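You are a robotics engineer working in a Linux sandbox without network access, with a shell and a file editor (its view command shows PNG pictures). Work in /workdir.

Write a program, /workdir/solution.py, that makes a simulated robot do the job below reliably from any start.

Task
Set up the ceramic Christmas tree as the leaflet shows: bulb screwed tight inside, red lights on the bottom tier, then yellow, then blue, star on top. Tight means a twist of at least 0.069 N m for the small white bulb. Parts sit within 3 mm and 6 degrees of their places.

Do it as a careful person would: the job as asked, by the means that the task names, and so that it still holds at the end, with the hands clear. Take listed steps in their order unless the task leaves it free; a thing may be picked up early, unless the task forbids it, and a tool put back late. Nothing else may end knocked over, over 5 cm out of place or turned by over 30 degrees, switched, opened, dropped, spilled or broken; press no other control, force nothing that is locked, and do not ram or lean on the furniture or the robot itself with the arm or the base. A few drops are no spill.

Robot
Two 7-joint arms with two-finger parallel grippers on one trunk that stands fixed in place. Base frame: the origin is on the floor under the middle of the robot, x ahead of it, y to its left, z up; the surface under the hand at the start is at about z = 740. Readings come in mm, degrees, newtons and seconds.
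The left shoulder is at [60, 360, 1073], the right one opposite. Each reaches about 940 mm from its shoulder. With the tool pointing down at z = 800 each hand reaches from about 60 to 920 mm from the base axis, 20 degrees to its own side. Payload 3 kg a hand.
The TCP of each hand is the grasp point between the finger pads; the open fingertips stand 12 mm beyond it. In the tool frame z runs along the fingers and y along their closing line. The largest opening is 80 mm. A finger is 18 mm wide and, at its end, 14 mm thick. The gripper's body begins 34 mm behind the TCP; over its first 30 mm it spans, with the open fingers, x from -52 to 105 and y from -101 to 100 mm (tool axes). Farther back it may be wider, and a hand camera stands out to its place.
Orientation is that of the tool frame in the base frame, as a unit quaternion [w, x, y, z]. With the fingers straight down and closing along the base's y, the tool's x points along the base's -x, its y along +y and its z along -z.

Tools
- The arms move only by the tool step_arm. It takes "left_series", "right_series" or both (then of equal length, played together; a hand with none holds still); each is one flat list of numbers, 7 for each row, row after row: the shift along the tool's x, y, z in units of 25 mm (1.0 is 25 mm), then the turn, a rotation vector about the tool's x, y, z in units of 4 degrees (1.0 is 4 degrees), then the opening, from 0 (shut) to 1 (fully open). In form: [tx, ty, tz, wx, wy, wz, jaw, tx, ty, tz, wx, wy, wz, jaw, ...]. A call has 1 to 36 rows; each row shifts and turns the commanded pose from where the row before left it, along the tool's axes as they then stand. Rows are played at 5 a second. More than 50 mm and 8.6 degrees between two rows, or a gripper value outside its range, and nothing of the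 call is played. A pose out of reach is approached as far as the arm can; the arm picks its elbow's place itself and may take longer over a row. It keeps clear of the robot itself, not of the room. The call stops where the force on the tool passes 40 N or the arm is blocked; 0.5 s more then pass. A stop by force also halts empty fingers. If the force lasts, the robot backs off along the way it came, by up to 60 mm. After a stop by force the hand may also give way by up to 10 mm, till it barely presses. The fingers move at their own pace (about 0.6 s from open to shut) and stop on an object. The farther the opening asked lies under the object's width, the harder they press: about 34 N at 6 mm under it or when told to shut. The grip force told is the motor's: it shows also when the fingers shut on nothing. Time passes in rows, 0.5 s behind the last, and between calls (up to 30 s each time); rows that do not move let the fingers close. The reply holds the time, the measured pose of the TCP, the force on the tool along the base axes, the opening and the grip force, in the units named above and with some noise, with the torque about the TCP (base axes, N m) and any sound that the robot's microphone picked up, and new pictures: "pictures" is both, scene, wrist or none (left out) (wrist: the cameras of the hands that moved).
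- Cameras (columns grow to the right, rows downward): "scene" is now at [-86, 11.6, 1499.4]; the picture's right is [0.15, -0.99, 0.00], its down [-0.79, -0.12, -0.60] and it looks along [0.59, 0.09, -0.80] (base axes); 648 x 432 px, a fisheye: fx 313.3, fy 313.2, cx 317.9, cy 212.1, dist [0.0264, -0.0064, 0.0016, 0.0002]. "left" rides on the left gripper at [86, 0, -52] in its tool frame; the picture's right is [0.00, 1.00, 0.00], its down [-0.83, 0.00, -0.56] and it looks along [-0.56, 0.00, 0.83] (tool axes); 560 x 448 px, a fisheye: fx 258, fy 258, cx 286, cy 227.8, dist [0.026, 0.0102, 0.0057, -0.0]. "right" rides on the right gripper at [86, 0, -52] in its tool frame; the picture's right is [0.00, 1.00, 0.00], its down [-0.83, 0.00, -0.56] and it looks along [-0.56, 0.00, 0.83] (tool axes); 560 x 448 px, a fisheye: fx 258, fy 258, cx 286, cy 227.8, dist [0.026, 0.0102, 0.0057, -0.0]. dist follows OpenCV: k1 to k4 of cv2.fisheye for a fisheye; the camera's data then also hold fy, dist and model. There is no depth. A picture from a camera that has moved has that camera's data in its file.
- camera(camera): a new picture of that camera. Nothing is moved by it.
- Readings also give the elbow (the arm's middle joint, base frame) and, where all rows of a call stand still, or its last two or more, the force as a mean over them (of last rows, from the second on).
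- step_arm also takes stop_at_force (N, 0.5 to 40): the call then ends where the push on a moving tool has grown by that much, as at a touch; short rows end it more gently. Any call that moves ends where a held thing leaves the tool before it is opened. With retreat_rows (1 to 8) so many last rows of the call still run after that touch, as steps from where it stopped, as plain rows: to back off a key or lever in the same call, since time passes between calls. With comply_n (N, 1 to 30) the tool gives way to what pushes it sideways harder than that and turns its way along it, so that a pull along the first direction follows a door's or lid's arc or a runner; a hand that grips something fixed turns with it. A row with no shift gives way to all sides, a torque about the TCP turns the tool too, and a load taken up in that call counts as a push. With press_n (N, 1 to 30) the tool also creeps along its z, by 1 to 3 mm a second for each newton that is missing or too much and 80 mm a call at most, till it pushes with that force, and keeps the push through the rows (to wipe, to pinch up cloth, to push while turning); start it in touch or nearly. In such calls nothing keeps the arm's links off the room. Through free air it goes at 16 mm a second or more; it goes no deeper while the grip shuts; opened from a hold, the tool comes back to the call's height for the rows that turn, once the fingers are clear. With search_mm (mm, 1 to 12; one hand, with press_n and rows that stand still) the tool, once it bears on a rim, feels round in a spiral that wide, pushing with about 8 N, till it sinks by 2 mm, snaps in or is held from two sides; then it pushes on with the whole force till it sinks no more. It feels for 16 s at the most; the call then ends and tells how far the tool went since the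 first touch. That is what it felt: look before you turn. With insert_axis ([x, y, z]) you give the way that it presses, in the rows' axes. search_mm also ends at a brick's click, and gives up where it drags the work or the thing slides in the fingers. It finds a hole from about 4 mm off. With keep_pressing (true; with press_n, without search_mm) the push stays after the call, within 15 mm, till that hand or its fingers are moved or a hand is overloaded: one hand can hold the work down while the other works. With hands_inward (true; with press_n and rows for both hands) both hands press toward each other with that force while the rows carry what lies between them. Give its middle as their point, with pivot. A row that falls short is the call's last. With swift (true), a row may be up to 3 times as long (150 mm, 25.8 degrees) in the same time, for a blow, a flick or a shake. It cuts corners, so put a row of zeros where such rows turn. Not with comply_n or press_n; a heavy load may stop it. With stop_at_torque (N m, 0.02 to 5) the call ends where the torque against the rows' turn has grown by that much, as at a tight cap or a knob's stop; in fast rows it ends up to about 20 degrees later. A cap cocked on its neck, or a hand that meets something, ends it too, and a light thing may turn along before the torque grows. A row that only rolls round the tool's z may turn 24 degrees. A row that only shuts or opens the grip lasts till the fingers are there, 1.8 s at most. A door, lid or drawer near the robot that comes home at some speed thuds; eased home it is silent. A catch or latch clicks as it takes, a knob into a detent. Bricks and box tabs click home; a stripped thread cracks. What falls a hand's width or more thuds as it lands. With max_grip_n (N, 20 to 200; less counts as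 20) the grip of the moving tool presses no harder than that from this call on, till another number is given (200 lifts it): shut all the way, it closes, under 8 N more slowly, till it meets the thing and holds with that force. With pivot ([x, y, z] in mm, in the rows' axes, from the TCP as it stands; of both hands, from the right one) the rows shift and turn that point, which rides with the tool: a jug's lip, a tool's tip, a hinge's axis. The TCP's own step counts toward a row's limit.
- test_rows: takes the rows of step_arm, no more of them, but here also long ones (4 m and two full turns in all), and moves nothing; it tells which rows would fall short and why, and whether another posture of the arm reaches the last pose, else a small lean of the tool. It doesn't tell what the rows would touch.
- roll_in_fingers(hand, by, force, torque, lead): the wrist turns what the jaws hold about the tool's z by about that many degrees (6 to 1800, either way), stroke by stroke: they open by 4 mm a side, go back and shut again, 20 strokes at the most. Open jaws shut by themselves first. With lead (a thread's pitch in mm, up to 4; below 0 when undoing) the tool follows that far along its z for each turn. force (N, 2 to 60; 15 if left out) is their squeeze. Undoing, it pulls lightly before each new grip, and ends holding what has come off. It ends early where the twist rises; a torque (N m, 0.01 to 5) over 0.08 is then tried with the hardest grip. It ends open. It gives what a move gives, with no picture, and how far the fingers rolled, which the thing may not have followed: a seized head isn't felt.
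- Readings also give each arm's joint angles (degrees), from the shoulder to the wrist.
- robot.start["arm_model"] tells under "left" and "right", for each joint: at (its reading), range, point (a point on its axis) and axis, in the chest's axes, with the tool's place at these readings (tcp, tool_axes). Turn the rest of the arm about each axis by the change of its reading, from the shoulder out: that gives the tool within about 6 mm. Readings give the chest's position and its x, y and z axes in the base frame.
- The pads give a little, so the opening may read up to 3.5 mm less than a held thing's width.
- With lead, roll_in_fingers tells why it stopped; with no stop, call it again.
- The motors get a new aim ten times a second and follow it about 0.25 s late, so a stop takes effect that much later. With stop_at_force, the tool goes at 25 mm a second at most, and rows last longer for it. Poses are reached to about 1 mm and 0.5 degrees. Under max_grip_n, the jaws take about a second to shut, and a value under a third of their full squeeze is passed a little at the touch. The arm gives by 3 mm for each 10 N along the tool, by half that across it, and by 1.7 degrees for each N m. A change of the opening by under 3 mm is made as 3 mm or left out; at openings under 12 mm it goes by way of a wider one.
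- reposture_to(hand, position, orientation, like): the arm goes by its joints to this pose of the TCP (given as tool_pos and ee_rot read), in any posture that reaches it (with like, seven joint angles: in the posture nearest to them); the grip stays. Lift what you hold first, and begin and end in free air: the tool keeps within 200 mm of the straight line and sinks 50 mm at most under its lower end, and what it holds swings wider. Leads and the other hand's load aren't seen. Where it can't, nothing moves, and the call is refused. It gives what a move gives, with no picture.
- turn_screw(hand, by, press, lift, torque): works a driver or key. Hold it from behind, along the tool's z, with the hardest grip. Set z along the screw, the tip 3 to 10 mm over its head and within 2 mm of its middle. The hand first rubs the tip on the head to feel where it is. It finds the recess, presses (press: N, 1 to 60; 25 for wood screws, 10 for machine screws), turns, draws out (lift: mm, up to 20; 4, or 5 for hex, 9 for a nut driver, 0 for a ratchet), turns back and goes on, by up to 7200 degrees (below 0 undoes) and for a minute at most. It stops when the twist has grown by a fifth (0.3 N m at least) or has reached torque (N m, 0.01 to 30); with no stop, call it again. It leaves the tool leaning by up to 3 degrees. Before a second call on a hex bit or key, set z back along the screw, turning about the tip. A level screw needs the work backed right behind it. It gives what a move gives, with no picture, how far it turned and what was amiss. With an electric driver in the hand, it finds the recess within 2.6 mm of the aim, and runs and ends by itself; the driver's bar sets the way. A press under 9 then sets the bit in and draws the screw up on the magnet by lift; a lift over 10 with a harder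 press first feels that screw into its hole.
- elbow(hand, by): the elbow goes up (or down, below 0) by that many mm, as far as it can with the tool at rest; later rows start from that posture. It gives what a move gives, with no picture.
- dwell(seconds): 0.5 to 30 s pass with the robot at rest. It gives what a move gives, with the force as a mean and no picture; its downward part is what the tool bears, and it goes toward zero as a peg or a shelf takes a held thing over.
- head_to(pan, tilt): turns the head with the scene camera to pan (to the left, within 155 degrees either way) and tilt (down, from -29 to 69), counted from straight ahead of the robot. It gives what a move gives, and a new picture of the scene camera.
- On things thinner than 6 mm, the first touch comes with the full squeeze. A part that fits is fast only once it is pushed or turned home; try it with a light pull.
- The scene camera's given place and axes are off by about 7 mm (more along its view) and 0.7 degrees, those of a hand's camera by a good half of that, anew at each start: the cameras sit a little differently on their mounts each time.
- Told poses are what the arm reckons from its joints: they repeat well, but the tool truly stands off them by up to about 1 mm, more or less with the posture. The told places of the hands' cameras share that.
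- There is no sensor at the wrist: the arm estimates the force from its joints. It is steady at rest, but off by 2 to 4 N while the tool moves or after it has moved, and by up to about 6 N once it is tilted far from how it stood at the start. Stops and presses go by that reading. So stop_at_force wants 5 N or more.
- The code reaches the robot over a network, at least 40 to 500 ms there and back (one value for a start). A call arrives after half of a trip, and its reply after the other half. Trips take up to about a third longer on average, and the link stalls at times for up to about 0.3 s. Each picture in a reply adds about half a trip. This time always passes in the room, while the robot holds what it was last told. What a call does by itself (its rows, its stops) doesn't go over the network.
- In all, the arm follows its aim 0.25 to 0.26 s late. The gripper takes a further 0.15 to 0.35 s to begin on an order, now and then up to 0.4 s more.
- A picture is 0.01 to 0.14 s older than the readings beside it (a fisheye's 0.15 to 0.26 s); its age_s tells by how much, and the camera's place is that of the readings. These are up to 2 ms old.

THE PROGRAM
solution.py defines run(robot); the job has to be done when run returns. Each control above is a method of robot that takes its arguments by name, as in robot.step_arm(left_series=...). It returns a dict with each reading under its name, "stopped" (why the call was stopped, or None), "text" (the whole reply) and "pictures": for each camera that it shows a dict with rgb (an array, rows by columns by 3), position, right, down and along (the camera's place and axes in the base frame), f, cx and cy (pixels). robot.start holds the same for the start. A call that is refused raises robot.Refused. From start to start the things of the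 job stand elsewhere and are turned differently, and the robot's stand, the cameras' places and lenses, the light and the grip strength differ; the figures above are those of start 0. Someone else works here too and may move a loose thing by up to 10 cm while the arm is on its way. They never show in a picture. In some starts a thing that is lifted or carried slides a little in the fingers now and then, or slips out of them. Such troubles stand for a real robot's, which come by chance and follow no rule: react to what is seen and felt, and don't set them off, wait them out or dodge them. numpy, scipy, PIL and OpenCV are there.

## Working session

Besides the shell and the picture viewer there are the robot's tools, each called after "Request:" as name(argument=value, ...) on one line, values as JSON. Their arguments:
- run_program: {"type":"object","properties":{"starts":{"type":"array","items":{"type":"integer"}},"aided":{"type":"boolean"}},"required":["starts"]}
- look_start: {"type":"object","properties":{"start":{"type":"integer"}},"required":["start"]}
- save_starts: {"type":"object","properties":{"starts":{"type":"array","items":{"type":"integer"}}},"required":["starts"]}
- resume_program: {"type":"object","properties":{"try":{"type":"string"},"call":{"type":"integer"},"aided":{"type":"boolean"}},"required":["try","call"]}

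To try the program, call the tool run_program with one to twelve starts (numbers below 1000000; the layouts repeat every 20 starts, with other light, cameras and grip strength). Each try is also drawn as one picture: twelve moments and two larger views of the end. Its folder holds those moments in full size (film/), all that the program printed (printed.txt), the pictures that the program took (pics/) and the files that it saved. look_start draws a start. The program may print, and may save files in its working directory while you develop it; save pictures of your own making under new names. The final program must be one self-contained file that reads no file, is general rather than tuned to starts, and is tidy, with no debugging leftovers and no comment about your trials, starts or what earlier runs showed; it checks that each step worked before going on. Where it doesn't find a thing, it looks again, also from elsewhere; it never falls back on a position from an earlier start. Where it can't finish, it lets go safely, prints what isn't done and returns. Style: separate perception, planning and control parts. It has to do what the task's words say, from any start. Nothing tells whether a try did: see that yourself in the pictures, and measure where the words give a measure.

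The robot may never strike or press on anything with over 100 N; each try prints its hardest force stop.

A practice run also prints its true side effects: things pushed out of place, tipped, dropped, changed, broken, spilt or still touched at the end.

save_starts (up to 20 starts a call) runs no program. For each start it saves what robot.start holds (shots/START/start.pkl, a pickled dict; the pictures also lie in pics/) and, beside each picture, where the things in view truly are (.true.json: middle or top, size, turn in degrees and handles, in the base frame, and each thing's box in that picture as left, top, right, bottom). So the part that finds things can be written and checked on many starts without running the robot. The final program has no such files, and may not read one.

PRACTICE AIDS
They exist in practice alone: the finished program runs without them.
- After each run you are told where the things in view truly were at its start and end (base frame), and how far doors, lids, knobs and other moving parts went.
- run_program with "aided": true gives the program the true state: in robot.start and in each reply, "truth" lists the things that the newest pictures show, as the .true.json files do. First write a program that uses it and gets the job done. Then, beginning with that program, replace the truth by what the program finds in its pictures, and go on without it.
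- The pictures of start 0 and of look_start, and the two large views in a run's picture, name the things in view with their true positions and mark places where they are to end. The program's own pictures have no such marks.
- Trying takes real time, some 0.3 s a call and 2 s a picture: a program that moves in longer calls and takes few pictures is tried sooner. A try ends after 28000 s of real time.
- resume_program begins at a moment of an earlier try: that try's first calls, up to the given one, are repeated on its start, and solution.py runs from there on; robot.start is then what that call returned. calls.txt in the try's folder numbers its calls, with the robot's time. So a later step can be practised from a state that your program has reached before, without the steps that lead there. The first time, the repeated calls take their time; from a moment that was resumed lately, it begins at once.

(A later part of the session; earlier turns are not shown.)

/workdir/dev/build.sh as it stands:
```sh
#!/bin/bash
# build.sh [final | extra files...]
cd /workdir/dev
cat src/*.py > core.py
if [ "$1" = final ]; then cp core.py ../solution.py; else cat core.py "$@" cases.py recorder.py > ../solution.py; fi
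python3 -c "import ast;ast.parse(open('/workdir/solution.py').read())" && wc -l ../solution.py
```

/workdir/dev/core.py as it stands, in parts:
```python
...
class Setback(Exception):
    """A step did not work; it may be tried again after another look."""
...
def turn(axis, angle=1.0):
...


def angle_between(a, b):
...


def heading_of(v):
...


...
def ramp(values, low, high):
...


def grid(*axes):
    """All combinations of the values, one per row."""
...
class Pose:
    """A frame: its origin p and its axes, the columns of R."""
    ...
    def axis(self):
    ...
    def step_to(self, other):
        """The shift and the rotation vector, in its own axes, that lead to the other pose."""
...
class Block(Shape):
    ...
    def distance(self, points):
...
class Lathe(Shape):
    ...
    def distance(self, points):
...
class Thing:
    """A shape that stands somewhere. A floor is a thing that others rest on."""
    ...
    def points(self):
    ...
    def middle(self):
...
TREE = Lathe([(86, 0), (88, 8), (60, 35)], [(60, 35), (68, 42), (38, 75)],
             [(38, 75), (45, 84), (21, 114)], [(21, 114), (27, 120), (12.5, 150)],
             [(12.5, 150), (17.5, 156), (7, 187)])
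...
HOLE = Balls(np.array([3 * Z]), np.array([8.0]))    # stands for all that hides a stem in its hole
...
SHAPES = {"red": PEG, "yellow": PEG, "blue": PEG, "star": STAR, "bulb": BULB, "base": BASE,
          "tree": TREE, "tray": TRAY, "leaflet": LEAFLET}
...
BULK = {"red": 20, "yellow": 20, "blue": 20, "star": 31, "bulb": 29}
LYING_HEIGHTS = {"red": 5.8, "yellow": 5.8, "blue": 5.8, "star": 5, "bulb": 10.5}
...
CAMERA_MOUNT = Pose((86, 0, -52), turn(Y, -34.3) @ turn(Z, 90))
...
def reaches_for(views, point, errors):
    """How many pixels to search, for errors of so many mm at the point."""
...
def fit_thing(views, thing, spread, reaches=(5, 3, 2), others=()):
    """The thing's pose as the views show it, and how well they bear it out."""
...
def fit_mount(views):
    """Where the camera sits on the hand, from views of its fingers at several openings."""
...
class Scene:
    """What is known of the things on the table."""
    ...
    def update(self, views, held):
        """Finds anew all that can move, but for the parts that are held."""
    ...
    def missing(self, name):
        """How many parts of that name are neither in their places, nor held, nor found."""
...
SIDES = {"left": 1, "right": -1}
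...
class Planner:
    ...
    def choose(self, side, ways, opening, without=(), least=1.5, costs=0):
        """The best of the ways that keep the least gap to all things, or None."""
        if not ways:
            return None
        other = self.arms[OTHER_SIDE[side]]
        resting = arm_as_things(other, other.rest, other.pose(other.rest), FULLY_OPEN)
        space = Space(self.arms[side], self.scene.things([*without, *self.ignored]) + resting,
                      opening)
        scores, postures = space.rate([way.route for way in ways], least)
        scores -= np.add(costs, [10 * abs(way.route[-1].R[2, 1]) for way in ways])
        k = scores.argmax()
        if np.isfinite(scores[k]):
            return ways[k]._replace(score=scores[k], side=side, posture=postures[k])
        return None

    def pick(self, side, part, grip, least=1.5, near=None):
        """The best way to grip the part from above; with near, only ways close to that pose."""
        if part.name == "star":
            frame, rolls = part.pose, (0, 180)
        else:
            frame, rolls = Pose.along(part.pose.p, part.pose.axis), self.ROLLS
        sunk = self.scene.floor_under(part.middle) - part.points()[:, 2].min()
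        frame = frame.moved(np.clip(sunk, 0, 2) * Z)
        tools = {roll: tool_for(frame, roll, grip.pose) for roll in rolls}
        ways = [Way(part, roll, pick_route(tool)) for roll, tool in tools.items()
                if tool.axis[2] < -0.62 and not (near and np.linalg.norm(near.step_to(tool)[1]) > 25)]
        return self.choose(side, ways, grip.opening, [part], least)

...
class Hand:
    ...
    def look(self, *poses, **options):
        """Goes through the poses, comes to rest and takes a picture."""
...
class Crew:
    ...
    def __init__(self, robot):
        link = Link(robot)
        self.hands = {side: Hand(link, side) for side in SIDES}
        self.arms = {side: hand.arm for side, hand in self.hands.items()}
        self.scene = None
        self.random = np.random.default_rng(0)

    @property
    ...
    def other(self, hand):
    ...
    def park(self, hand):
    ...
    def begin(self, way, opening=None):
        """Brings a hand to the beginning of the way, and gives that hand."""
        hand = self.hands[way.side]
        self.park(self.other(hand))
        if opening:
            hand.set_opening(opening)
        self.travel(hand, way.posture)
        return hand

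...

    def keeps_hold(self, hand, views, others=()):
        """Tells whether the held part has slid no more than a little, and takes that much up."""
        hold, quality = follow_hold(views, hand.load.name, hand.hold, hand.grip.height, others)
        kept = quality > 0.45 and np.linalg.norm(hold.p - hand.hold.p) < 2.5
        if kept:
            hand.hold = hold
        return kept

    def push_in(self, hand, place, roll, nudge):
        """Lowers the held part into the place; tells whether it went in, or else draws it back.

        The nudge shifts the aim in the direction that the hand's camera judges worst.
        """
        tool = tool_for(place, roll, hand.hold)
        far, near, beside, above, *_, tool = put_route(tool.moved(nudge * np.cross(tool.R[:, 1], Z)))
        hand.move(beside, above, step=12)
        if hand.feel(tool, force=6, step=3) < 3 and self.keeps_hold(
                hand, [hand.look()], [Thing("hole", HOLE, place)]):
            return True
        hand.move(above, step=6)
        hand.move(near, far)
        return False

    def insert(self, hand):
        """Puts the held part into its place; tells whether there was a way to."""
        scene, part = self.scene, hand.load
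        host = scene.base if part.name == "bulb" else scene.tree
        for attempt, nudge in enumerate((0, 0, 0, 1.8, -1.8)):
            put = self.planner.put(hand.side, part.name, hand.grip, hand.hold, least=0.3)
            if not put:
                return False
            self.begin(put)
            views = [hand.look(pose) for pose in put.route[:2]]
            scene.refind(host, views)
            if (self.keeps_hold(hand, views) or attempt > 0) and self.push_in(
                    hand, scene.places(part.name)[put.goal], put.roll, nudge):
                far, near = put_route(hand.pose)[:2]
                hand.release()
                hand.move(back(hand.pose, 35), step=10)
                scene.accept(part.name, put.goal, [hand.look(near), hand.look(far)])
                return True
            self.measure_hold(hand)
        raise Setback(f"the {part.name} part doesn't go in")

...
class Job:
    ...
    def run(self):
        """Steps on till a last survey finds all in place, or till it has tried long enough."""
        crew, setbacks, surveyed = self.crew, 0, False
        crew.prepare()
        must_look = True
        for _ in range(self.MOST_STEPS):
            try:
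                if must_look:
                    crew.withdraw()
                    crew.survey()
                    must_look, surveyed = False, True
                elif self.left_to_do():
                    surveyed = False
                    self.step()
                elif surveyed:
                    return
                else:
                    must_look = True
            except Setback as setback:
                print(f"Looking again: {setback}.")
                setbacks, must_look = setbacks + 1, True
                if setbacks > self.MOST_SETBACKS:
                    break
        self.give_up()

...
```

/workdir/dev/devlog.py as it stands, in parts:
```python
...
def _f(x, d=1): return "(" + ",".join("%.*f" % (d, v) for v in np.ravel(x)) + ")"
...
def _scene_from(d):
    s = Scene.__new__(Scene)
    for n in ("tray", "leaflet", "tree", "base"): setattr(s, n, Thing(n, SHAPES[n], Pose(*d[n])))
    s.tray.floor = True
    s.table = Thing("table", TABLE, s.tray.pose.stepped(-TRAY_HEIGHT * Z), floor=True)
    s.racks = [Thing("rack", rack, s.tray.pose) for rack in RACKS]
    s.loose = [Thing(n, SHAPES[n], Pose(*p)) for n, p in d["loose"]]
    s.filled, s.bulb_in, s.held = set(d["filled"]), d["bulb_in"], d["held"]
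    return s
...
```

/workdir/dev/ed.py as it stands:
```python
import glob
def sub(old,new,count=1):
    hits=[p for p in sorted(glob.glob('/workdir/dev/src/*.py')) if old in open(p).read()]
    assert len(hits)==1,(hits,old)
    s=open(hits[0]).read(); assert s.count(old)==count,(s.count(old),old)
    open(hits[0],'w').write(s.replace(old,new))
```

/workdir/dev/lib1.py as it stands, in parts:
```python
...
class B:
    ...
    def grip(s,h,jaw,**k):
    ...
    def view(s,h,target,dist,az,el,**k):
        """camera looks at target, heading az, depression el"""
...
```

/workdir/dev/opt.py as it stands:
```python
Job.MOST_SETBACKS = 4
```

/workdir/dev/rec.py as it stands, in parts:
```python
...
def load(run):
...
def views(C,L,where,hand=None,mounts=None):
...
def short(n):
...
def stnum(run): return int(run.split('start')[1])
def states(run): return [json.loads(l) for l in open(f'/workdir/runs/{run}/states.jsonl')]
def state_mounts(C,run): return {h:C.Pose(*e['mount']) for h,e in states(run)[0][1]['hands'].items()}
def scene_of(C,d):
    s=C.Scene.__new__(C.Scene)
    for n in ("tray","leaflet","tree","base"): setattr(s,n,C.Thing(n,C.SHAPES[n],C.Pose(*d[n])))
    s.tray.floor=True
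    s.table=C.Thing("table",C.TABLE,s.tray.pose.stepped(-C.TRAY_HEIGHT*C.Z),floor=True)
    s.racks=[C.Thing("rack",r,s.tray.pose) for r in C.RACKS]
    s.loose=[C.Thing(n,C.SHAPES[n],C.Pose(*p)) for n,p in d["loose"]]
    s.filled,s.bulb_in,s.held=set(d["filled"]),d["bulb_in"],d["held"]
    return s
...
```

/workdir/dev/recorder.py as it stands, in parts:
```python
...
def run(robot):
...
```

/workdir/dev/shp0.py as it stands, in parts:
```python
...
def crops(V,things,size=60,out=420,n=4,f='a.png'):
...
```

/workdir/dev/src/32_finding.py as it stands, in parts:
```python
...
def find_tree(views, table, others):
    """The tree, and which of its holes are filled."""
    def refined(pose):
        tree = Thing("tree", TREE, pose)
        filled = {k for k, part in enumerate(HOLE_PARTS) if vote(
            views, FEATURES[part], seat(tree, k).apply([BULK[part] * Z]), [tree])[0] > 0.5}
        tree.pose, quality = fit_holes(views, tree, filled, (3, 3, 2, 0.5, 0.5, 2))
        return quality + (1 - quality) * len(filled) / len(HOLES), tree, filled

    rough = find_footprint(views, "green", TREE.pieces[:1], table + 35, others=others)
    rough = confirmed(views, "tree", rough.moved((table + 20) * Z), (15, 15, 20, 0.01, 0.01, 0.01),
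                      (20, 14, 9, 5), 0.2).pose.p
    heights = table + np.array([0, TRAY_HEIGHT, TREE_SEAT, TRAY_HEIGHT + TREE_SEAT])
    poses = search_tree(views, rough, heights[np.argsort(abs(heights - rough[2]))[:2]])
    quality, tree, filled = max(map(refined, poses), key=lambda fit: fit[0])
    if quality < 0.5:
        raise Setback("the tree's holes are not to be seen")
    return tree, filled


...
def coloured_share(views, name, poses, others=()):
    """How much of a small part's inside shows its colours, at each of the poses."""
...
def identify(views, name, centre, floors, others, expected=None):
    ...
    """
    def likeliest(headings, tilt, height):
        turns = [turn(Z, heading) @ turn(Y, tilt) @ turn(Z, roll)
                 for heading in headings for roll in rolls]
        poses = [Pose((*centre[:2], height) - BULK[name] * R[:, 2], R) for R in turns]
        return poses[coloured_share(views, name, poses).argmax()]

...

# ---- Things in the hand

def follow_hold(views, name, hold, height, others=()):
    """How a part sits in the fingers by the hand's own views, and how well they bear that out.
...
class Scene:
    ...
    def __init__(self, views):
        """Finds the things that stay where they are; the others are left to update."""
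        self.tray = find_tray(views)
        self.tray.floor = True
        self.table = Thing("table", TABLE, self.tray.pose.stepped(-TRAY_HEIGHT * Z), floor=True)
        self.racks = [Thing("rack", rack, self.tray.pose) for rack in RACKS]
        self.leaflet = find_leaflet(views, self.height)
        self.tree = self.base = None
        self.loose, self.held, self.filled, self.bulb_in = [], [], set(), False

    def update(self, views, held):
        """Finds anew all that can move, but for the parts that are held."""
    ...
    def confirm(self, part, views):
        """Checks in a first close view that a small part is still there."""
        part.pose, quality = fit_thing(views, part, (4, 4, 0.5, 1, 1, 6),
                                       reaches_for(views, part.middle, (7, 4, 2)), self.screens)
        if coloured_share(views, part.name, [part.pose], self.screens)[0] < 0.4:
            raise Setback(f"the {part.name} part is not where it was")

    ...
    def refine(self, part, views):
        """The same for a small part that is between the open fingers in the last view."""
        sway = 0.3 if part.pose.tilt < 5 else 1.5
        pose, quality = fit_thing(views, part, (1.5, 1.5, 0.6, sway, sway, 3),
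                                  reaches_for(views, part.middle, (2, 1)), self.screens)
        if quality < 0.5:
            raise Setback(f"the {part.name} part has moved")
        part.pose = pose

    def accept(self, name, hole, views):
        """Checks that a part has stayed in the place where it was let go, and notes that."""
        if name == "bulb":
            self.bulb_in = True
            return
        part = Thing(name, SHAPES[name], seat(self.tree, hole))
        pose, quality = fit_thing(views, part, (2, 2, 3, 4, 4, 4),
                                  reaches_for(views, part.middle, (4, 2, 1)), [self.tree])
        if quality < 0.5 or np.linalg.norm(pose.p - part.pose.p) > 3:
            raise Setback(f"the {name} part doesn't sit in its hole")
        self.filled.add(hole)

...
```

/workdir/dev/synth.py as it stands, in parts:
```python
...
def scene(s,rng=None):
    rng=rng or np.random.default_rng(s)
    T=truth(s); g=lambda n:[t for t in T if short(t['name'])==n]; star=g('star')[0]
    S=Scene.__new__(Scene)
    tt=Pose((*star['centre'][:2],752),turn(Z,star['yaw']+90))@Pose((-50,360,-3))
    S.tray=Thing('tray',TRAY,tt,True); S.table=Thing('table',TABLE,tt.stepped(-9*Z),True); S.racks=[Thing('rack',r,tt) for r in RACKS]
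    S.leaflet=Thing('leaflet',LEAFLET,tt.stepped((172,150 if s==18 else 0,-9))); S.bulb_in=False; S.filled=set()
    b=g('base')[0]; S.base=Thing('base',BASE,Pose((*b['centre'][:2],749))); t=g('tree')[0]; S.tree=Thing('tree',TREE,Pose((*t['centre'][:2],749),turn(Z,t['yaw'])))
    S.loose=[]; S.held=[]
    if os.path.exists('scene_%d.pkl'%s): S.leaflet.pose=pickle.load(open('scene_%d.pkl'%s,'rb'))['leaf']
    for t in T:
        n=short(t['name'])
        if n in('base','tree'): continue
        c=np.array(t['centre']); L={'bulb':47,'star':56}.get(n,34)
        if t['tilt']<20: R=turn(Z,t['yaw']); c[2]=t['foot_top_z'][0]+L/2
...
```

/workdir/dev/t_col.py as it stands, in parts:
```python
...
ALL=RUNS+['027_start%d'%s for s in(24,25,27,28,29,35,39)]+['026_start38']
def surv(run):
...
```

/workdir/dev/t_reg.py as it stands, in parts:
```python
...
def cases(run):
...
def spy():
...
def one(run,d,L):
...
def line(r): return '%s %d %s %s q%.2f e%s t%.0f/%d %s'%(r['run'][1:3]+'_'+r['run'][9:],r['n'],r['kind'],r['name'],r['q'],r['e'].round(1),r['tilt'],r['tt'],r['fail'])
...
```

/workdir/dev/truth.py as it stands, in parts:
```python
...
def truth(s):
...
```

```bash
cd /workdir/dev; python3 - <<'EOF'
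from ed import sub
s=open('src/32_finding.py').read()
a=s.index("    def likeliest(headings, tilt, height):"); b=s.index("# ---- Things in the hand")
new='''    def posed(heading, tilt, roll, height):
        R = turn(Z, heading) @ turn(Y, tilt) @ turn(Z, roll)
        return Pose((*centre[:2], height) - BULK[name] * R[:, 2], R)

    def try_from(guess, rise, sway, favour):
        pose, quality = fit_thing(views, Thing(name, SHAPES[name], guess),
                                  (4, 4, rise, sway, sway, 20), reaches, others)
        share = coloured_share(views, name, [pose], others)[0]
        sunk = min(floors) - Thing(name, SHAPES[name], pose).points()[:, 2].min()
        alike = expected is not None and angle_between(pose.axis, expected.axis) < 15
        fits.append((pose, (2 * quality + share) / 3 + favour + 0.04 * alike - 0.3 * ramp(sunk, 3, 8)))

    def in_doubt():
        return not any(quality > 0.9 for _, quality in fits)

    def consider(tilt, height, rise, sway, favour):
        angles = grid(np.arange(0, 360, 15) if tilt else [0], [tilt],
                      np.arange(0, 180, 15) if name == "star" else [0])
        best = angles[coloured_share(views, name, [posed(*a, height) for a in angles]).argmax()]
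        if tilt == 90:
            spins = [0, 180] + [90, 270, 45, 135, 225, 315] * (favour > 0)
        else:
            spins = [0, 45, 90, 135] if name == "star" and not tilt else [0]
        for spin in spins:
            if spin in (0, 180) or not tilt or in_doubt():
                try_from(posed(*best + (spin, 0, 0), height), rise, sway, favour)

    reaches, fits = reaches_for(views, centre, (5, 3, 1.5, 1)), []
    for floor in floors:
        for tilt, height, sway in ((0, BULK[name], 0.3), (90, LYING_HEIGHTS[name], 1)):
            if abs(floor + height - centre[2]) < 10:
                consider(tilt, floor + height, 0.5, sway, 0.03)
    if expected is not None:
        try_from(expected, 1, 1, -0.03)
    if name == "star" or in_doubt():
        consider(0, centre[2], 4, 0.5, 0)
        consider(90, centre[2], 4, 6, -0.04)
        consider(40, centre[2], 4, 20, -0.12)
    return max(fits, key=lambda fit: fit[1])


'''
open('src/32_finding.py','w').write(s[:a]+new+s[b:])
sub('''        if coloured_share(views, part.name, [part.pose], self.screens)[0] < 0.4:
''','''        if quality < 0.75 and coloured_share(views, part.name, [part.pose], self.screens)[0] < 0.3:
''')
sub('''        """The same for a small part that is between the open fingers in the last view."""''',
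'''        """The same for a small part between the open fingers, if it shows in their shadow."""''')
sub('''        if quality < 0.5:
            raise Setback(f"the {part.name} part has moved")
        part.pose = pose
''','''        if quality > 0.5:
            part.pose = pose
''')
sub('''        if quality < 0.5 or np.linalg.norm(pose.p - part.pose.p) > 3:
''','''        if quality < 0.5 or np.linalg.norm(Thing(name, part.shape, pose).middle - part.middle) > 3:
''')
sub('''    if quality < 0.5:
        raise Setback(f"it can't be seen how the {name} part sits in the fingers")
    return fitted
''','''    return fitted if quality > 0.4 else hold
''')
sub('''    def keeps_hold(self, hand, views, others=()):
        """Tells whether the held part has slid no more than a little, and takes that much up."""
        hold, quality = follow_hold(views, hand.load.name, hand.hold, hand.grip.height, others)
        kept = quality > 0.45 and np.linalg.norm(hold.p - hand.hold.p) < 2.5
        if kept:
            hand.hold = hold
        return kept
''','''    def keeps_hold(self, hand, views, others=(), in_doubt=False):
        """Tells whether the held part has slid no more than a little, and takes that much up."""
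        hold, quality = follow_hold(views, hand.load.name, hand.hold, hand.grip.height, others)
        if quality < 0.45:
            return in_doubt
        kept = np.linalg.norm(hold.p - hand.hold.p) < 2.5
        if kept:
            hand.hold = hold
        return kept
''')
sub('''    def push_in(self, hand, place, roll, nudge):''','''    def push_in(self, hand, place, roll, nudge, measured):''')
sub('''                hand, [hand.look()], [Thing("hole", HOLE, place)]):''','''                hand, [hand.look()], [Thing("hole", HOLE, place)], in_doubt=measured):''')
sub('''put.roll, nudge):''','''put.roll, nudge, attempt > 0):''')
# mishaps
sub('''        self.loose, self.held, self.filled, self.bulb_in = [], [], set(), False
''','''        self.loose, self.held, self.filled, self.bulb_in = [], [], set(), False
        self.mishaps = []       # poses of the tool, on the way to which something went wrong
''')
sub('''        scores -= np.add(costs, [10 * abs(way.route[-1].R[2, 1]) for way in ways])
''','''        scores -= np.add(costs, [self.drawback(way.route[-1]) for way in ways])
''')
sub('''    def pick(self, side, part, grip, least=1.5, near=None):''','''    def drawback(self, tool):
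        """Jaws that aren't level count against a pose, and so do earlier mishaps there."""
        steps = np.linalg.norm([tool.step_to(pose) for pose in self.scene.mishaps] or np.zeros((0, 2, 3)), axis=2)
        return 10 * abs(tool.R[2, 1]) + 3 * np.exp(-((steps / (25, 35)) ** 2).sum(1)).sum()

    def pick(self, side, part, grip, least=1.5, near=None):''')
sub('''        steps = np.linalg.norm([tool.step_to(pose) for pose in self.scene.mishaps] or np.zeros((0, 2, 3)), axis=2)
        return 10 * abs(tool.R[2, 1]) + 3 * np.exp(-((steps / (25, 35)) ** 2).sum(1)).sum()
''','''        steps = (np.linalg.norm(tool.step_to(pose), axis=1) / (25, 35) for pose in self.scene.mishaps)
        return 10 * abs(tool.R[2, 1]) + 3 * sum(np.exp(-step @ step) for step in steps)
''')
sub('''        hand = self.hands[way.side]
        self.park(self.other(hand))
''','''        hand, self.aim = self.hands[way.side], way.route[-1]
        self.park(self.other(hand))
''')
sub('''        self.scene = None
        self.random''','''        self.scene = None
        self.aim = None     # where the tool was last bound for
        self.random''')
sub('''                setbacks, must_look = setbacks + 1, True
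''','''                if not must_look and crew.aim:
                    crew.scene.mishaps.append(crew.aim)
                setbacks, must_look, crew.aim = setbacks + 1, True, None
''')
EOF
sed -i 's/    s.filled,s.bulb_in,s.held=set/    s.mishaps=[]; s.filled,s.bulb_in,s.held=set/' shp0.py
sed -i 's/    s.filled, s.bulb_in, s.held = set/    s.mishaps = []; s.filled, s.bulb_in, s.held = set/' devlog.py
sed -i 's/S.loose=\[\]; S.held=\[\]/S.loose=[]; S.held=[]; S.mishaps=[]/' synth.py
./build.sh devlog.py opt.py
export OMP_NUM_THREADS=1 OPENBLAS_NUM_THREADS=1
(python3 t_reg.py yellow,star,bulb refind,confirm,accept > o1.txt 2>&1 & python3 t_reg.py red,blue refind,accept > o2.txt 2>&1; wait); cat o1.txt o2.txt | grep -v Warn
```

```text
2286 ../solution.py
bulb   accept       n  5 q min -1.00 10% -1.00 med -1.00 | e med 32.27 90% 32.36 max 32.4 | fail 0
bulb   confirm      n 18 q min 0.56 10% 0.62 med 0.96 | e med 2.74 90% 9.08 max 9.6 | fail 5
bulb   refind       n 15 q min 0.72 10% 0.78 med 0.88 | e med 1.42 90% 2.69 max 5.8 | fail 0
star   accept       n  2 q min 0.73 10% 0.75 med 0.82 | e med 0.99 90% 1.21 max 1.3 | fail 0
star   confirm      n  7 q min 0.45 10% 0.56 med 0.72 | e med 3.42 90% 6.43 max 8.6 | fail 0
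star   refind       n  7 q min 0.68 10% 0.70 med 0.73 | e med 2.02 90% 2.54 max 2.7 | fail 0
yellow accept       n 16 q min 0.65 10% 0.75 med 0.90 | e med 1.04 90% 1.50 max 2.0 | fail 0
yellow confirm      n 37 q min 0.59 10% 0.81 med 0.93 | e med 1.47 90% 5.10 max 6.3 | fail 0
yellow refind       n 41 q min 0.83 10% 0.87 med 0.95 | e med 1.46 90% 2.12 max 2.4 | fail 0
    19_20 49 refind bulb q0.76 e[-0.6 -3.   0.5] t90/90 
    26_22 567 confirm star q0.45 e[ 0.6 -2.7 -1.2] t1/0 
    28_50 547 refind star q0.74 e[-1.6  2.1 -0.5] t2/0 
    28_58 77 confirm bulb q0.56 e[-8.9  1.4 -0.1] t90/90 FAIL
    28_58 109 refind bulb q0.72 e[-4.3  0.3  4. ] t87/90 
    28_58 116 confirm bulb q0.64 e[-9.5  1.5  0.2] t89/90 FAIL
    28_58 155 confirm bulb q0.62 e[-8.8  1.6  0.1] t90/90 FAIL
    28_58 194 confirm bulb q0.62 e[-8.6  1.5  0.1] t90/90 FAIL
    28_58 233 confirm bulb q0.62 e[-9.1  1.6  0. ] t90/90 FAIL
blue   accept       n  9 q min 0.75 10% 0.75 med 0.83 | e med 1.11 90% 1.41 max 1.5 | fail 1
blue   refind       n 23 q min 0.88 10% 0.91 med 1.04 | e med 1.05 90% 1.59 max 2.2 | fail 0
red    accept       n 24 q min 0.94 10% 0.97 med 1.00 | e med 0.97 90% 1.31 max 1.6 | fail 0
red    refind       n 39 q min 0.88 10% 0.95 med 1.02 | e med 1.00 90% 1.79 max 2.4 | fail 0
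    19_20 660 accept blue q0.75 e[-0.5  0.9  0.9] t0/0 FAIL
```

```bash
cd /workdir/dev; cat > t_one.py <<'EOF'
from t_reg import *
spy(); _f=C.fit_thing
def ft(v,t,*a):
    r=_f(v,t,*a); print('  guess',t.middle.round(1),t.pose.axis.round(2),'->',Thing('',t.shape,r[0]).middle.round(1),r[0].axis.round(2),round(r[1],2),coloured_share(v,t.name,[r[0]]).round(2) if t.name in BULK else ''); return r
C.fit_thing=ft
for a in sys.argv[1:]:
    run,n,*kind=a.split(':'); run='0%s_start%s'%tuple(run.split('_')); L=load(run)[1]
    d=[d for d in cases(run) if d['n']==int(n) and (not kind or d['kind']==kind[0])][-1]; print(line(one(run,d,L)))
EOF
python3 t_one.py 28_58:109 28_58:50 19_20:660; cat t_scene2.py t_col.py | head -60
```

```text
  guess [545.9 445.7 758.2] [0.87 0.5  0.  ] -> [553.8 448.3 759. ] [ 0.99 -0.11  0.01] 0.61 [0.27]
  guess [555.5 451.2 758.2] [-0.87 -0.5   0.  ] -> [561.5 447.2 759.1] [-0.99  0.16  0.01] 0.7 [0.41]
  guess [553.5 443.7 758.2] [-0.5   0.87  0.  ] -> [560.6 441.8 758.3] [-0.78  0.62  0.01] 0.31 [0.26]
  guess [548.  453.2 758.2] [ 0.5  -0.87  0.  ] -> [549.7 457.4 758.2] [ 0.49 -0.87 -0.  ] 0.36 [0.47]
  guess [549.3 443.2 758.2] [0.26 0.97 0.  ] -> [546.6 440.5 758.2] [ 0.65  0.76 -0.01] 0.31 [0.75]
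  guess [556.  447.1 758.2] [-0.97  0.26  0.  ] -> [561.6 447.2 759. ] [-0.99  0.17  0.01] 0.71 [0.42]
  guess [552.1 453.8 758.2] [-0.26 -0.97  0.  ] -> [557.  457.8 758.4] [-0.5  -0.87  0.  ] 0.24 [0.45]
  guess [545.4 449.9 758.2] [ 0.97 -0.26  0.  ] -> [554.  448.4 759. ] [ 0.99 -0.15  0.01] 0.52 [0.26]
  guess [556.1 447.7 763.1] [-0.99  0.14  0.08] -> [556.5 448.4 763.1] [-0.99  0.15  0.07] 0.86 [0.39]
  guess [550.7 448.5 758.1] [0. 0. 1.] -> [557.6 447.9 752.5] [0. 0. 1.] 0.71 [0.24]
  guess [545.9 445.7 763.6] [0.87 0.5  0.  ] -> [549.8 449.5 764.5] [ 0.97 -0.2  -0.17] 0.67 [0.27]
  guess [555.5 451.2 763.6] [-0.87 -0.5   0.  ] -> [556.7 448.3 763. ] [-0.99  0.15  0.05] 0.88 [0.41]
  guess [550.7 444.9 759.3] [0.   0.64 0.77] -> [554.5 447.8 755.4] [-0.2   0.15  0.97] 0.79 [0.34]
28_58 109 refind bulb q0.72 e[-4.3  0.3  4. ] t87/90 
  guess [549.3 445.5 758.2] [0.87 0.5  0.  ] -> [553.2 448.5 758.8] [ 0.99 -0.15  0.01] 0.71 [0.31]
  guess [558.9 451.  758.2] [-0.87 -0.5   0.  ] -> [560.4 447.5 758.9] [-0.99  0.14  0.01] 0.97 [0.34]
  guess [556.8 443.5 758.2] [-0.5   0.87  0.  ] -> [562.5 445.2 758.3] [-0.92  0.38  0.  ] 0.59 [0.35]
  guess [551.3 453.1 758.2] [ 0.5  -0.87  0.  ] -> [552.1 457.2 758.3] [ 0.47 -0.88  0.  ] 0.26 [0.5]
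  guess [552.7 443.  758.2] [0.26 0.97 0.  ] -> [548.1 444.8 758.3] [ 0.91  0.42 -0.01] 0.4 [0.8]
  guess [559.4 446.9 758.2] [-0.97  0.26  0.  ] -> [560.4 447.5 759. ] [-0.99  0.14  0.01] 0.99 [0.34]
  guess [555.5 453.6 758.2] [-0.26 -0.97  0.  ] -> [557.8 457.9 758.5] [-0.57 -0.82 -0.01] 0.26 [0.43]
  guess [548.8 449.7 758.2] [ 0.97 -0.26  0.  ] -> [553.3 448.5 758.8] [ 0.99 -0.17  0.01] 0.71 [0.31]
  guess [559.5 447.5 759.2] [-0.99  0.14  0.01] -> [558.7 447.8 760.1] [-0.99  0.14  0.02] 0.99 [0.33]
  guess [554.1 448.3 753.8] [0. 0. 1.] -> [560.3 447.2 749. ] [0.   0.01 1.  ] 0.54 [0.24]
  guess [549.3 445.5 759.3] [0.87 0.5  0.  ] -> [551.3 449.  760.5] [ 0.99 -0.17 -0.03] 0.73 [0.31]
  guess [558.9 451.  759.3] [-0.87 -0.5   0.  ] -> [558.1 448.  760.5] [-0.99  0.14  0.03] 0.99 [0.33]
  guess [555.  444.9 755.1] [-0.17  0.62  0.77] -> [559.3 446.9 752.4] [-0.39  0.15  0.91] 0.81 [0.32]
28_58 50 refind bulb q0.84 e[-0.6 -0.5 -0. ] t89/90 
  guess [544.5 -47.1 887.9] [-0.01  0.    1.  ] -> [544.2 -49.7 889.6] [-0.02  0.03  1.  ] 0.75 [0.57]
19_20 660 accept blue q0.75 e[-0.5  0.9  0.9] t0/0 FAIL
from shp0 import *
def mounts(run): return {h:Pose(*m) for h,m in pickle.load(open(f'm_{run}.pkl','rb')).items()}
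if __name__=='__main__':
  for run in sys.argv[1:]:
    st,L=load(run); T=truth(stnum(run)%20); V=__import__('t_col').surv(run); t0=time.time()
    S=Scene(V); S.update(V,[]); s=run[-2:]+' n=%d %s'%(len(S.loose),S.filled)+str({n:S.missing(n) for n in BULK if S.missing(n)})
    for p in S.loose:
        t=min([t for t in T if short(t['name'])==p.name],key=lambda t:np.linalg.norm(p.middle-t['centre'])); e=np.linalg.norm(p.middle-t['centre'])
        if e>8: s+=' FALSE %s %s'%(p.name,p.middle.round())
        elif t['tilt']>20 or p.pose.tilt>10 or e>4: s+=' (%s e%.0f t%.0f/%d h%.0f)'%(p.name[:3],e,p.pose.tilt,t['tilt'],heading_of(p.pose.axis))
    for t in T:
        if short(t['name']) in BULK and not any(np.linalg.norm(p.middle-t['centre'])<8 for p in S.loose): s+=' MISSED %s %s'%(t['name'],t['centre'])
    l=S.tray.pose.inverse()@S.leaflet.pose
    print(s,'%.0fs'%(time.time()-t0),flush=True)
    pickle.dump(dict(leaf=S.leaflet.pose,tray=S.tray.pose,loose=[(p.name,p.pose) for p in S.loose]),open('scene_%d.pkl'%(stnum(run)%20),'wb'))
from t_scene2 import *
import os
ALL=RUNS+['027_start%d'%s for s in(24,25,27,28,29,35,39)]+['026_start38']
def surv(run):
    st,L=load(run); ms=mounts(run) if os.path.exists(f'm_{run}.pkl') else mounts_of(C,run)
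    V=views(C,L[:70] if run>'02' else L,'survey',None,ms); return V[:8] if run>'02' else V
if __name__=='__main__':
  out={}
  for run in ALL:
    V=surv(run); d=pickle.load(open('scene_%d.pkl'%(stnum(run)%20),'rb'))
    for v in V:
        col=v.map('colour'); 
        def add(k,pts):
            pts=pts[v.sees(pts)]
            if len(pts): out.setdefault((k,run[-2:],v.side),[]).append(v.sample('colour',v.project(pts)).T)
        for n,p in d['loose']:
            if np.linalg.norm(p.p-v.camera.p)<480:
                if n in COLOURS: add(n,p.apply([(0,0,z) for z in(17,20,23)]))
                if n=='star': add(n,p.apply([(0,0,z) for z in(30,35,40)]))
        for r in RACKS:
            pts=r.surface(6); pts=pts[pts[:,2]>3]; pts=d['tray'].apply(pts); pts=pts[np.linalg.norm(pts-v.camera.p,axis=1)<480]
            ok=np.ones(len(pts),bool)
            for n,p in d['loose']: ok&=np.linalg.norm(v.project(pts)-v.project(p.apply((0,0,24))),axis=1)>(25 if n=='star' else 16)
            add('wood',pts[ok])
        add('felt',d['tray'].apply(grid(np.arange(-110,111,40),np.arange(-400,401,40),[0])))
  pickle.dump({k:np.vstack(v) for k,v in out.items()},open('col.pkl','wb'))
```

```bash
cd /workdir/dev; python3 - <<'EOF'
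from ed import sub
sub('''        sunk = min(floors) - Thing(name, SHAPES[name], pose).points()[:, 2].min()
        alike = expected is not None and angle_between(pose.axis, expected.axis) < 15
        fits.append((pose, (2 * quality + share) / 3 + favour + 0.04 * alike - 0.3 * ramp(sunk, 3, 8)))
''','''        lowest = min(Thing(name, SHAPES[name], pose).points(), key=lambda point: point[2])
        sunk = min(floors) - lowest[2]
        afloat = min(-sunk, *(other.distance(lowest) for other in others))
        favour += 0.04 * (expected is not None and angle_between(pose.axis, expected.axis) < 15)
        favour -= 0.3 * ramp(sunk, 3, 8) + 0.12 * ramp(afloat, 1.5, 3.5)
        fits.append((pose, (2 * quality + share) / 3 + favour))
''')
sub('''.middle - part.middle) > 3:''','''.middle - part.middle) > 4.5:''')
EOF
./build.sh devlog.py opt.py
cat > t_sv.py <<'EOF'
"""offline surveys of all recorded starts"""
from t_col import *
NEW=sorted(p.split('/')[-2] for p in glob.glob('/workdir/runs/*/states.jsonl') if p.split('/')[-2]>'028')
def sv(run):
    if run in NEW:
        L=load(run)[1]; return views(C,L[:70],'survey',None,state_mounts(C,run))[:8]
    return surv(run)
runs=(ALL+NEW)[int(sys.argv[1])::2] if sys.argv[1] in '01' else sys.argv[1:]
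for run in runs:
    T=truth(stnum(run)%20); V=sv(run); t0=time.time()
    S=Scene(V); S.update(V,[]); s=run[9:]+' n=%d %s'%(len(S.loose),S.filled or '')+str({n:S.missing(n) for n in BULK if S.missing(n)} or '')
    for p in S.loose:
        t=min([t for t in T if short(t['name'])==p.name],key=lambda t:np.linalg.norm(p.middle-t['centre'])); e=np.linalg.norm(p.middle-t['centre'])
        if e>9: s+=' FALSE %s %s'%(p.name,p.middle.round())
        elif abs(t['tilt']-p.pose.tilt)>10 or e>4: s+=' (%s e%.0f t%.0f/%d h%.0f)'%(p.name[:3],e,p.pose.tilt,t['tilt'],heading_of(p.pose.axis))
    print(s,'%.0fs'%(time.time()-t0),flush=True)
EOF
export OMP_NUM_THREADS=1 OPENBLAS_NUM_THREADS=1
python3 t_one.py 28_58:109 | tail -1; (python3 t_sv.py 0 > o1.txt 2>&1 & python3 t_sv.py 1 > o2.txt 2>&1; wait); cat o1.txt o2.txt | sort
```

```text
2289 ../solution.py
28_58 109 refind bulb q0.68 e[ 0.6 -0.8  0. ] t89/90 
20 n=14  19s
21 n=14  21s
22 n=14  22s
23 n=14  22s
24 n=14  (yel e2 t17/0 h149) 23s
25 n=14  24s
26 n=14  23s
27 n=14  23s
28 n=14  28s
29 n=14  27s
30 n=14  (yel e7 t91/90 h175) 27s
31 n=14  26s
32 n=14  (yel e2 t102/90 h29) 22s
33 n=14  (red e7 t90/90 h1) 30s
34 n=14  (blu e5 t90/90 h179) 32s
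35 n=14  (red e4 t0/0 h133) (yel e4 t0/0 h175) (blu e5 t0/0 h-124) 25s
36 n=14  (bul e5 t89/90 h85) 24s
37 n=14  (blu e1 t91/102 h21) 24s
38 n=14  31s
39 n=14  37s
50 n=14  (yel e6 t91/90 h171) 30s
58 n=14  (red e4 t0/0 h-176) (red e4 t0/0 h173) (yel e5 t0/0 h-175) 31s
```

Request:
run_program(starts=[55,46], aided=true)

```text
start 55: the program ran to its end; ended at 607 s after 321 calls; force stops 0; side effects: none; picture: runs/029_start55/film.png
truly, at the start (base frame, mm): tree base middle [625.0, 86.0, 770.0], turned 7.0 degrees; ceramic tree middle [632.0, 301.0, 842.0], turned 25.0 degrees; red peg light middle [633.0, -201.0, 766.0], turned -137.0 degrees; red peg light middle [541.0, -59.0, 766.0], turned -168.0 degrees; red peg light middle [682.0, -162.0, 766.0], turned 8.0 degrees; red peg light middle [633.0, -10.0, 766.0], turned 125.0 degrees; red peg light middle [447.0, -271.0, 757.0], turned 126.0 degrees; yellow peg light middle [487.0, 11.0, 766.0], turned 146.0 degrees; yellow peg light middle [579.0, -28.0, 766.0], turned 177.0 degrees; yellow peg light middle [503.0, 140.0, 766.0], turned -101.0 degrees; yellow peg light middle [757.0, -243.0, 746.0], turned -90.0 degrees; blue peg light middle [613.0, -109.0, 766.0], turned 114.0 degrees; blue peg light middle [730.0, -195.0, 757.0], turned 81.0 degrees; blue peg light middle [686.0, -66.0, 766.0], turned 121.0 degrees; orange star middle [640.0, -265.0, 780.0], turned -90.0 degrees; small white bulb middle [403.0, 259.0, 750.0], turned 17.0 degrees
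truly, at the end (base frame, mm): tree base middle [625.0, 86.0, 770.0], turned 7.0 degrees; ceramic tree middle [632.0, 301.0, 842.0], turned 25.0 degrees; red peg light middle [633.0, -201.0, 766.0], turned -137.0 degrees; red peg light middle [541.0, -59.0, 766.0], turned -168.0 degrees; red peg light middle [682.0, -162.0, 766.0], turned 8.0 degrees; red peg light middle [633.0, -10.0, 766.0], turned 125.0 degrees; red peg light middle [447.0, -271.0, 757.0], turned 126.0 degrees; yellow peg light middle [487.0, 11.0, 766.0], turned 146.0 degrees; yellow peg light middle [579.0, -28.0, 766.0], turned 177.0 degrees; yellow peg light middle [503.0, 140.0, 766.0], turned -101.0 degrees; yellow peg light middle [757.0, -243.0, 746.0], turned -90.0 degrees; blue peg light middle [613.0, -109.0, 766.0], turned 114.0 degrees; blue peg light middle [730.0, -195.0, 757.0], turned 81.0 degrees; blue peg light middle [686.0, -66.0, 766.0], turned 121.0 degrees; orange star middle [640.0, -265.0, 780.0], turned -90.0 degrees; small white bulb middle [403.0, 259.0, 750.0], turned 17.0 degrees
Looking again: the tree's holes are not to be seen.
Looking again: the tree's holes are not to be seen.
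Looking again: the tree's holes are not to be seen.
Looking again: the tree's holes are not to be seen.
Looking again: the tree's holes are not to be seen.
Not done: everything
real 577 s, cpu 99 s

start 46: the program ran to its end; ended at 958 s after 517 calls; force stops 0; side effects: none; picture: runs/029_start46/film.png
truly, at the start (base frame, mm): tree base middle [458.0, 112.0, 770.0], turned -79.0 degrees; ceramic tree middle [645.0, 201.0, 842.0], turned 1.0 degrees; red peg light middle [598.0, -292.0, 766.0], turned 85.0 degrees; red peg light middle [701.0, 12.0, 766.0], turned 146.0 degrees; red peg light middle [665.0, 68.0, 766.0], turned 21.0 degrees; red peg light middle [557.0, -167.0, 766.0], turned 80.0 degrees; red peg light middle [511.0, -329.0, 766.0], turned 166.0 degrees; yellow peg light middle [520.0, -33.0, 766.0], turned -97.0 degrees; yellow peg light middle [570.0, -1.0, 766.0], turned 13.0 degrees; yellow peg light middle [681.0, -228.0, 766.0], turned 100.0 degrees; yellow peg light middle [693.0, -51.0, 766.0], turned 166.0 degrees; blue peg light middle [624.0, -190.0, 766.0], turned 4.0 degrees; blue peg light middle [619.0, -318.0, 766.0], turned -105.0 degrees; blue peg light middle [646.0, -8.0, 766.0], turned 95.0 degrees; orange star middle [656.0, -282.0, 780.0], turned -88.0 degrees; small white bulb middle [560.0, 489.0, 759.0], turned 56.0 degrees
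truly, at the end (base frame, mm): tree base middle [496.0, 101.0, 770.0], turned -79.0 degrees; ceramic tree middle [496.0, 99.0, 876.0], turned 0.0 degrees; red peg light middle [448.0, 169.0, 805.0], turned 40.0 degrees; red peg light middle [575.0, 75.0, 805.0], turned -79.0 degrees; red peg light middle [496.0, 17.0, 805.0], turned -130.0 degrees; red peg light middle [417.0, 76.0, 805.0], turned -86.0 degrees; red peg light middle [545.0, 167.0, 805.0], turned 120.0 degrees; yellow peg light middle [453.0, 59.0, 847.0], turned 158.0 degrees; yellow peg light middle [539.0, 143.0, 847.0], turned 102.0 degrees; yellow peg light middle [454.0, 144.0, 847.0], turned -111.0 degrees; yellow peg light middle [538.0, 58.0, 847.0], turned -149.0 degrees; blue peg light middle [530.0, 121.0, 887.0], turned -145.0 degrees; blue peg light middle [496.0, 61.0, 887.0], turned -104.0 degrees; blue peg light middle [461.0, 121.0, 887.0], turned -54.0 degrees; orange star middle [496.0, 101.0, 987.0], turned 1.0 degrees
real 1107 s, cpu 53 s
```

```bash
cd /workdir/dev; head -5 ../runs/029_start55/log.txt; grep -E "!!|CARRY|SURVEY|STATION|ASIDE|stopped" ../runs/029_start46/log.txt | cut -c1-110; cat > v4.py <<'EOF'
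from sh import *
run='029_start55'; L=load(run)[1]
ms={}
for h in SIDES:
    V=views(C,L[:30],'prepare',h); ms[h],q=fit_mount(V); print(h,np.r_[CAMERA_MOUNT.step_to(ms[h])].round(2),q,len(V))
pickle.dump({h:(m.p,m.R) for h,m in ms.items()},open(f'm_{run}.pkl','wb'))
V=views(C,L[:70],'survey',None,ms)[:8]
S=Scene(V); print(S.tray.pose.p)
_f=C.fit_holes
def fh(*a,**k):
    r=_f(*a,**k); print(a[1].pose.p,heading_of(a[1].pose.R[:,0]),'->',r[0].p.round(1),heading_of(r[0].R[:,0]),r[1]); return r
C.fit_holes=fh
try: S.update(V,[])
except Setback as e: print(e)
t=Thing('holes',TREE,Pose((632,301,749),turn(Z,25)))
crops(V[:4],t,120,500,2)
EOF
python3 v4.py
```

```text
  12    20 mount (6.80,3.96,3.01,-0.50,0.12,-0.14) q0.92
  20    38 mount (-2.36,-1.72,-3.92,-0.04,-0.44,0.41) q0.98
  21    44 SURVEY
  45    79 !! the tree's holes are not to be seen q0.13
  59   108 !! the tree's holes are not to be seen q0.16
  20    38 SURVEY
  44    72 CARRY base right (461,111,749) (496,101,750) turn0
 101   268    stopped: the twist at the wrist rose to the torque asked for
 105   277 CARRY tree left (644,203,750) (497,102,784) turn-0
 330   659  STATION
 493   922 SURVEY
left [ 6.8   3.96  3.01 -0.5   0.12 -0.14] 0.9242424242424242 3
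right [-2.36 -1.72 -3.92 -0.04 -0.44  0.41] 0.9848484848484849 3
[591.40137728  94.45584073 750.07960543]
[629.8743642  303.81510355 750.07960543] 144.0 -> [629.7 302.8 748.1] 144.5996102521627 0.22807017543859648
[629.8743642  303.81510355 750.07960543] -93.00000000000003 -> [629.3 302.9 749.9] -95.13910266513848 0.22807017543859648
[629.8743642  303.81510355 750.07960543] 27.0 -> [629.8 303.2 750. ] 25.067176759481658 0.35714285714285715
[629.8743642  300.81510355 741.07960543] -24.0 -> [632.1 302.5 742.4] -21.42103137663831 0.13114754098360656
the tree's holes are not to be seen
```

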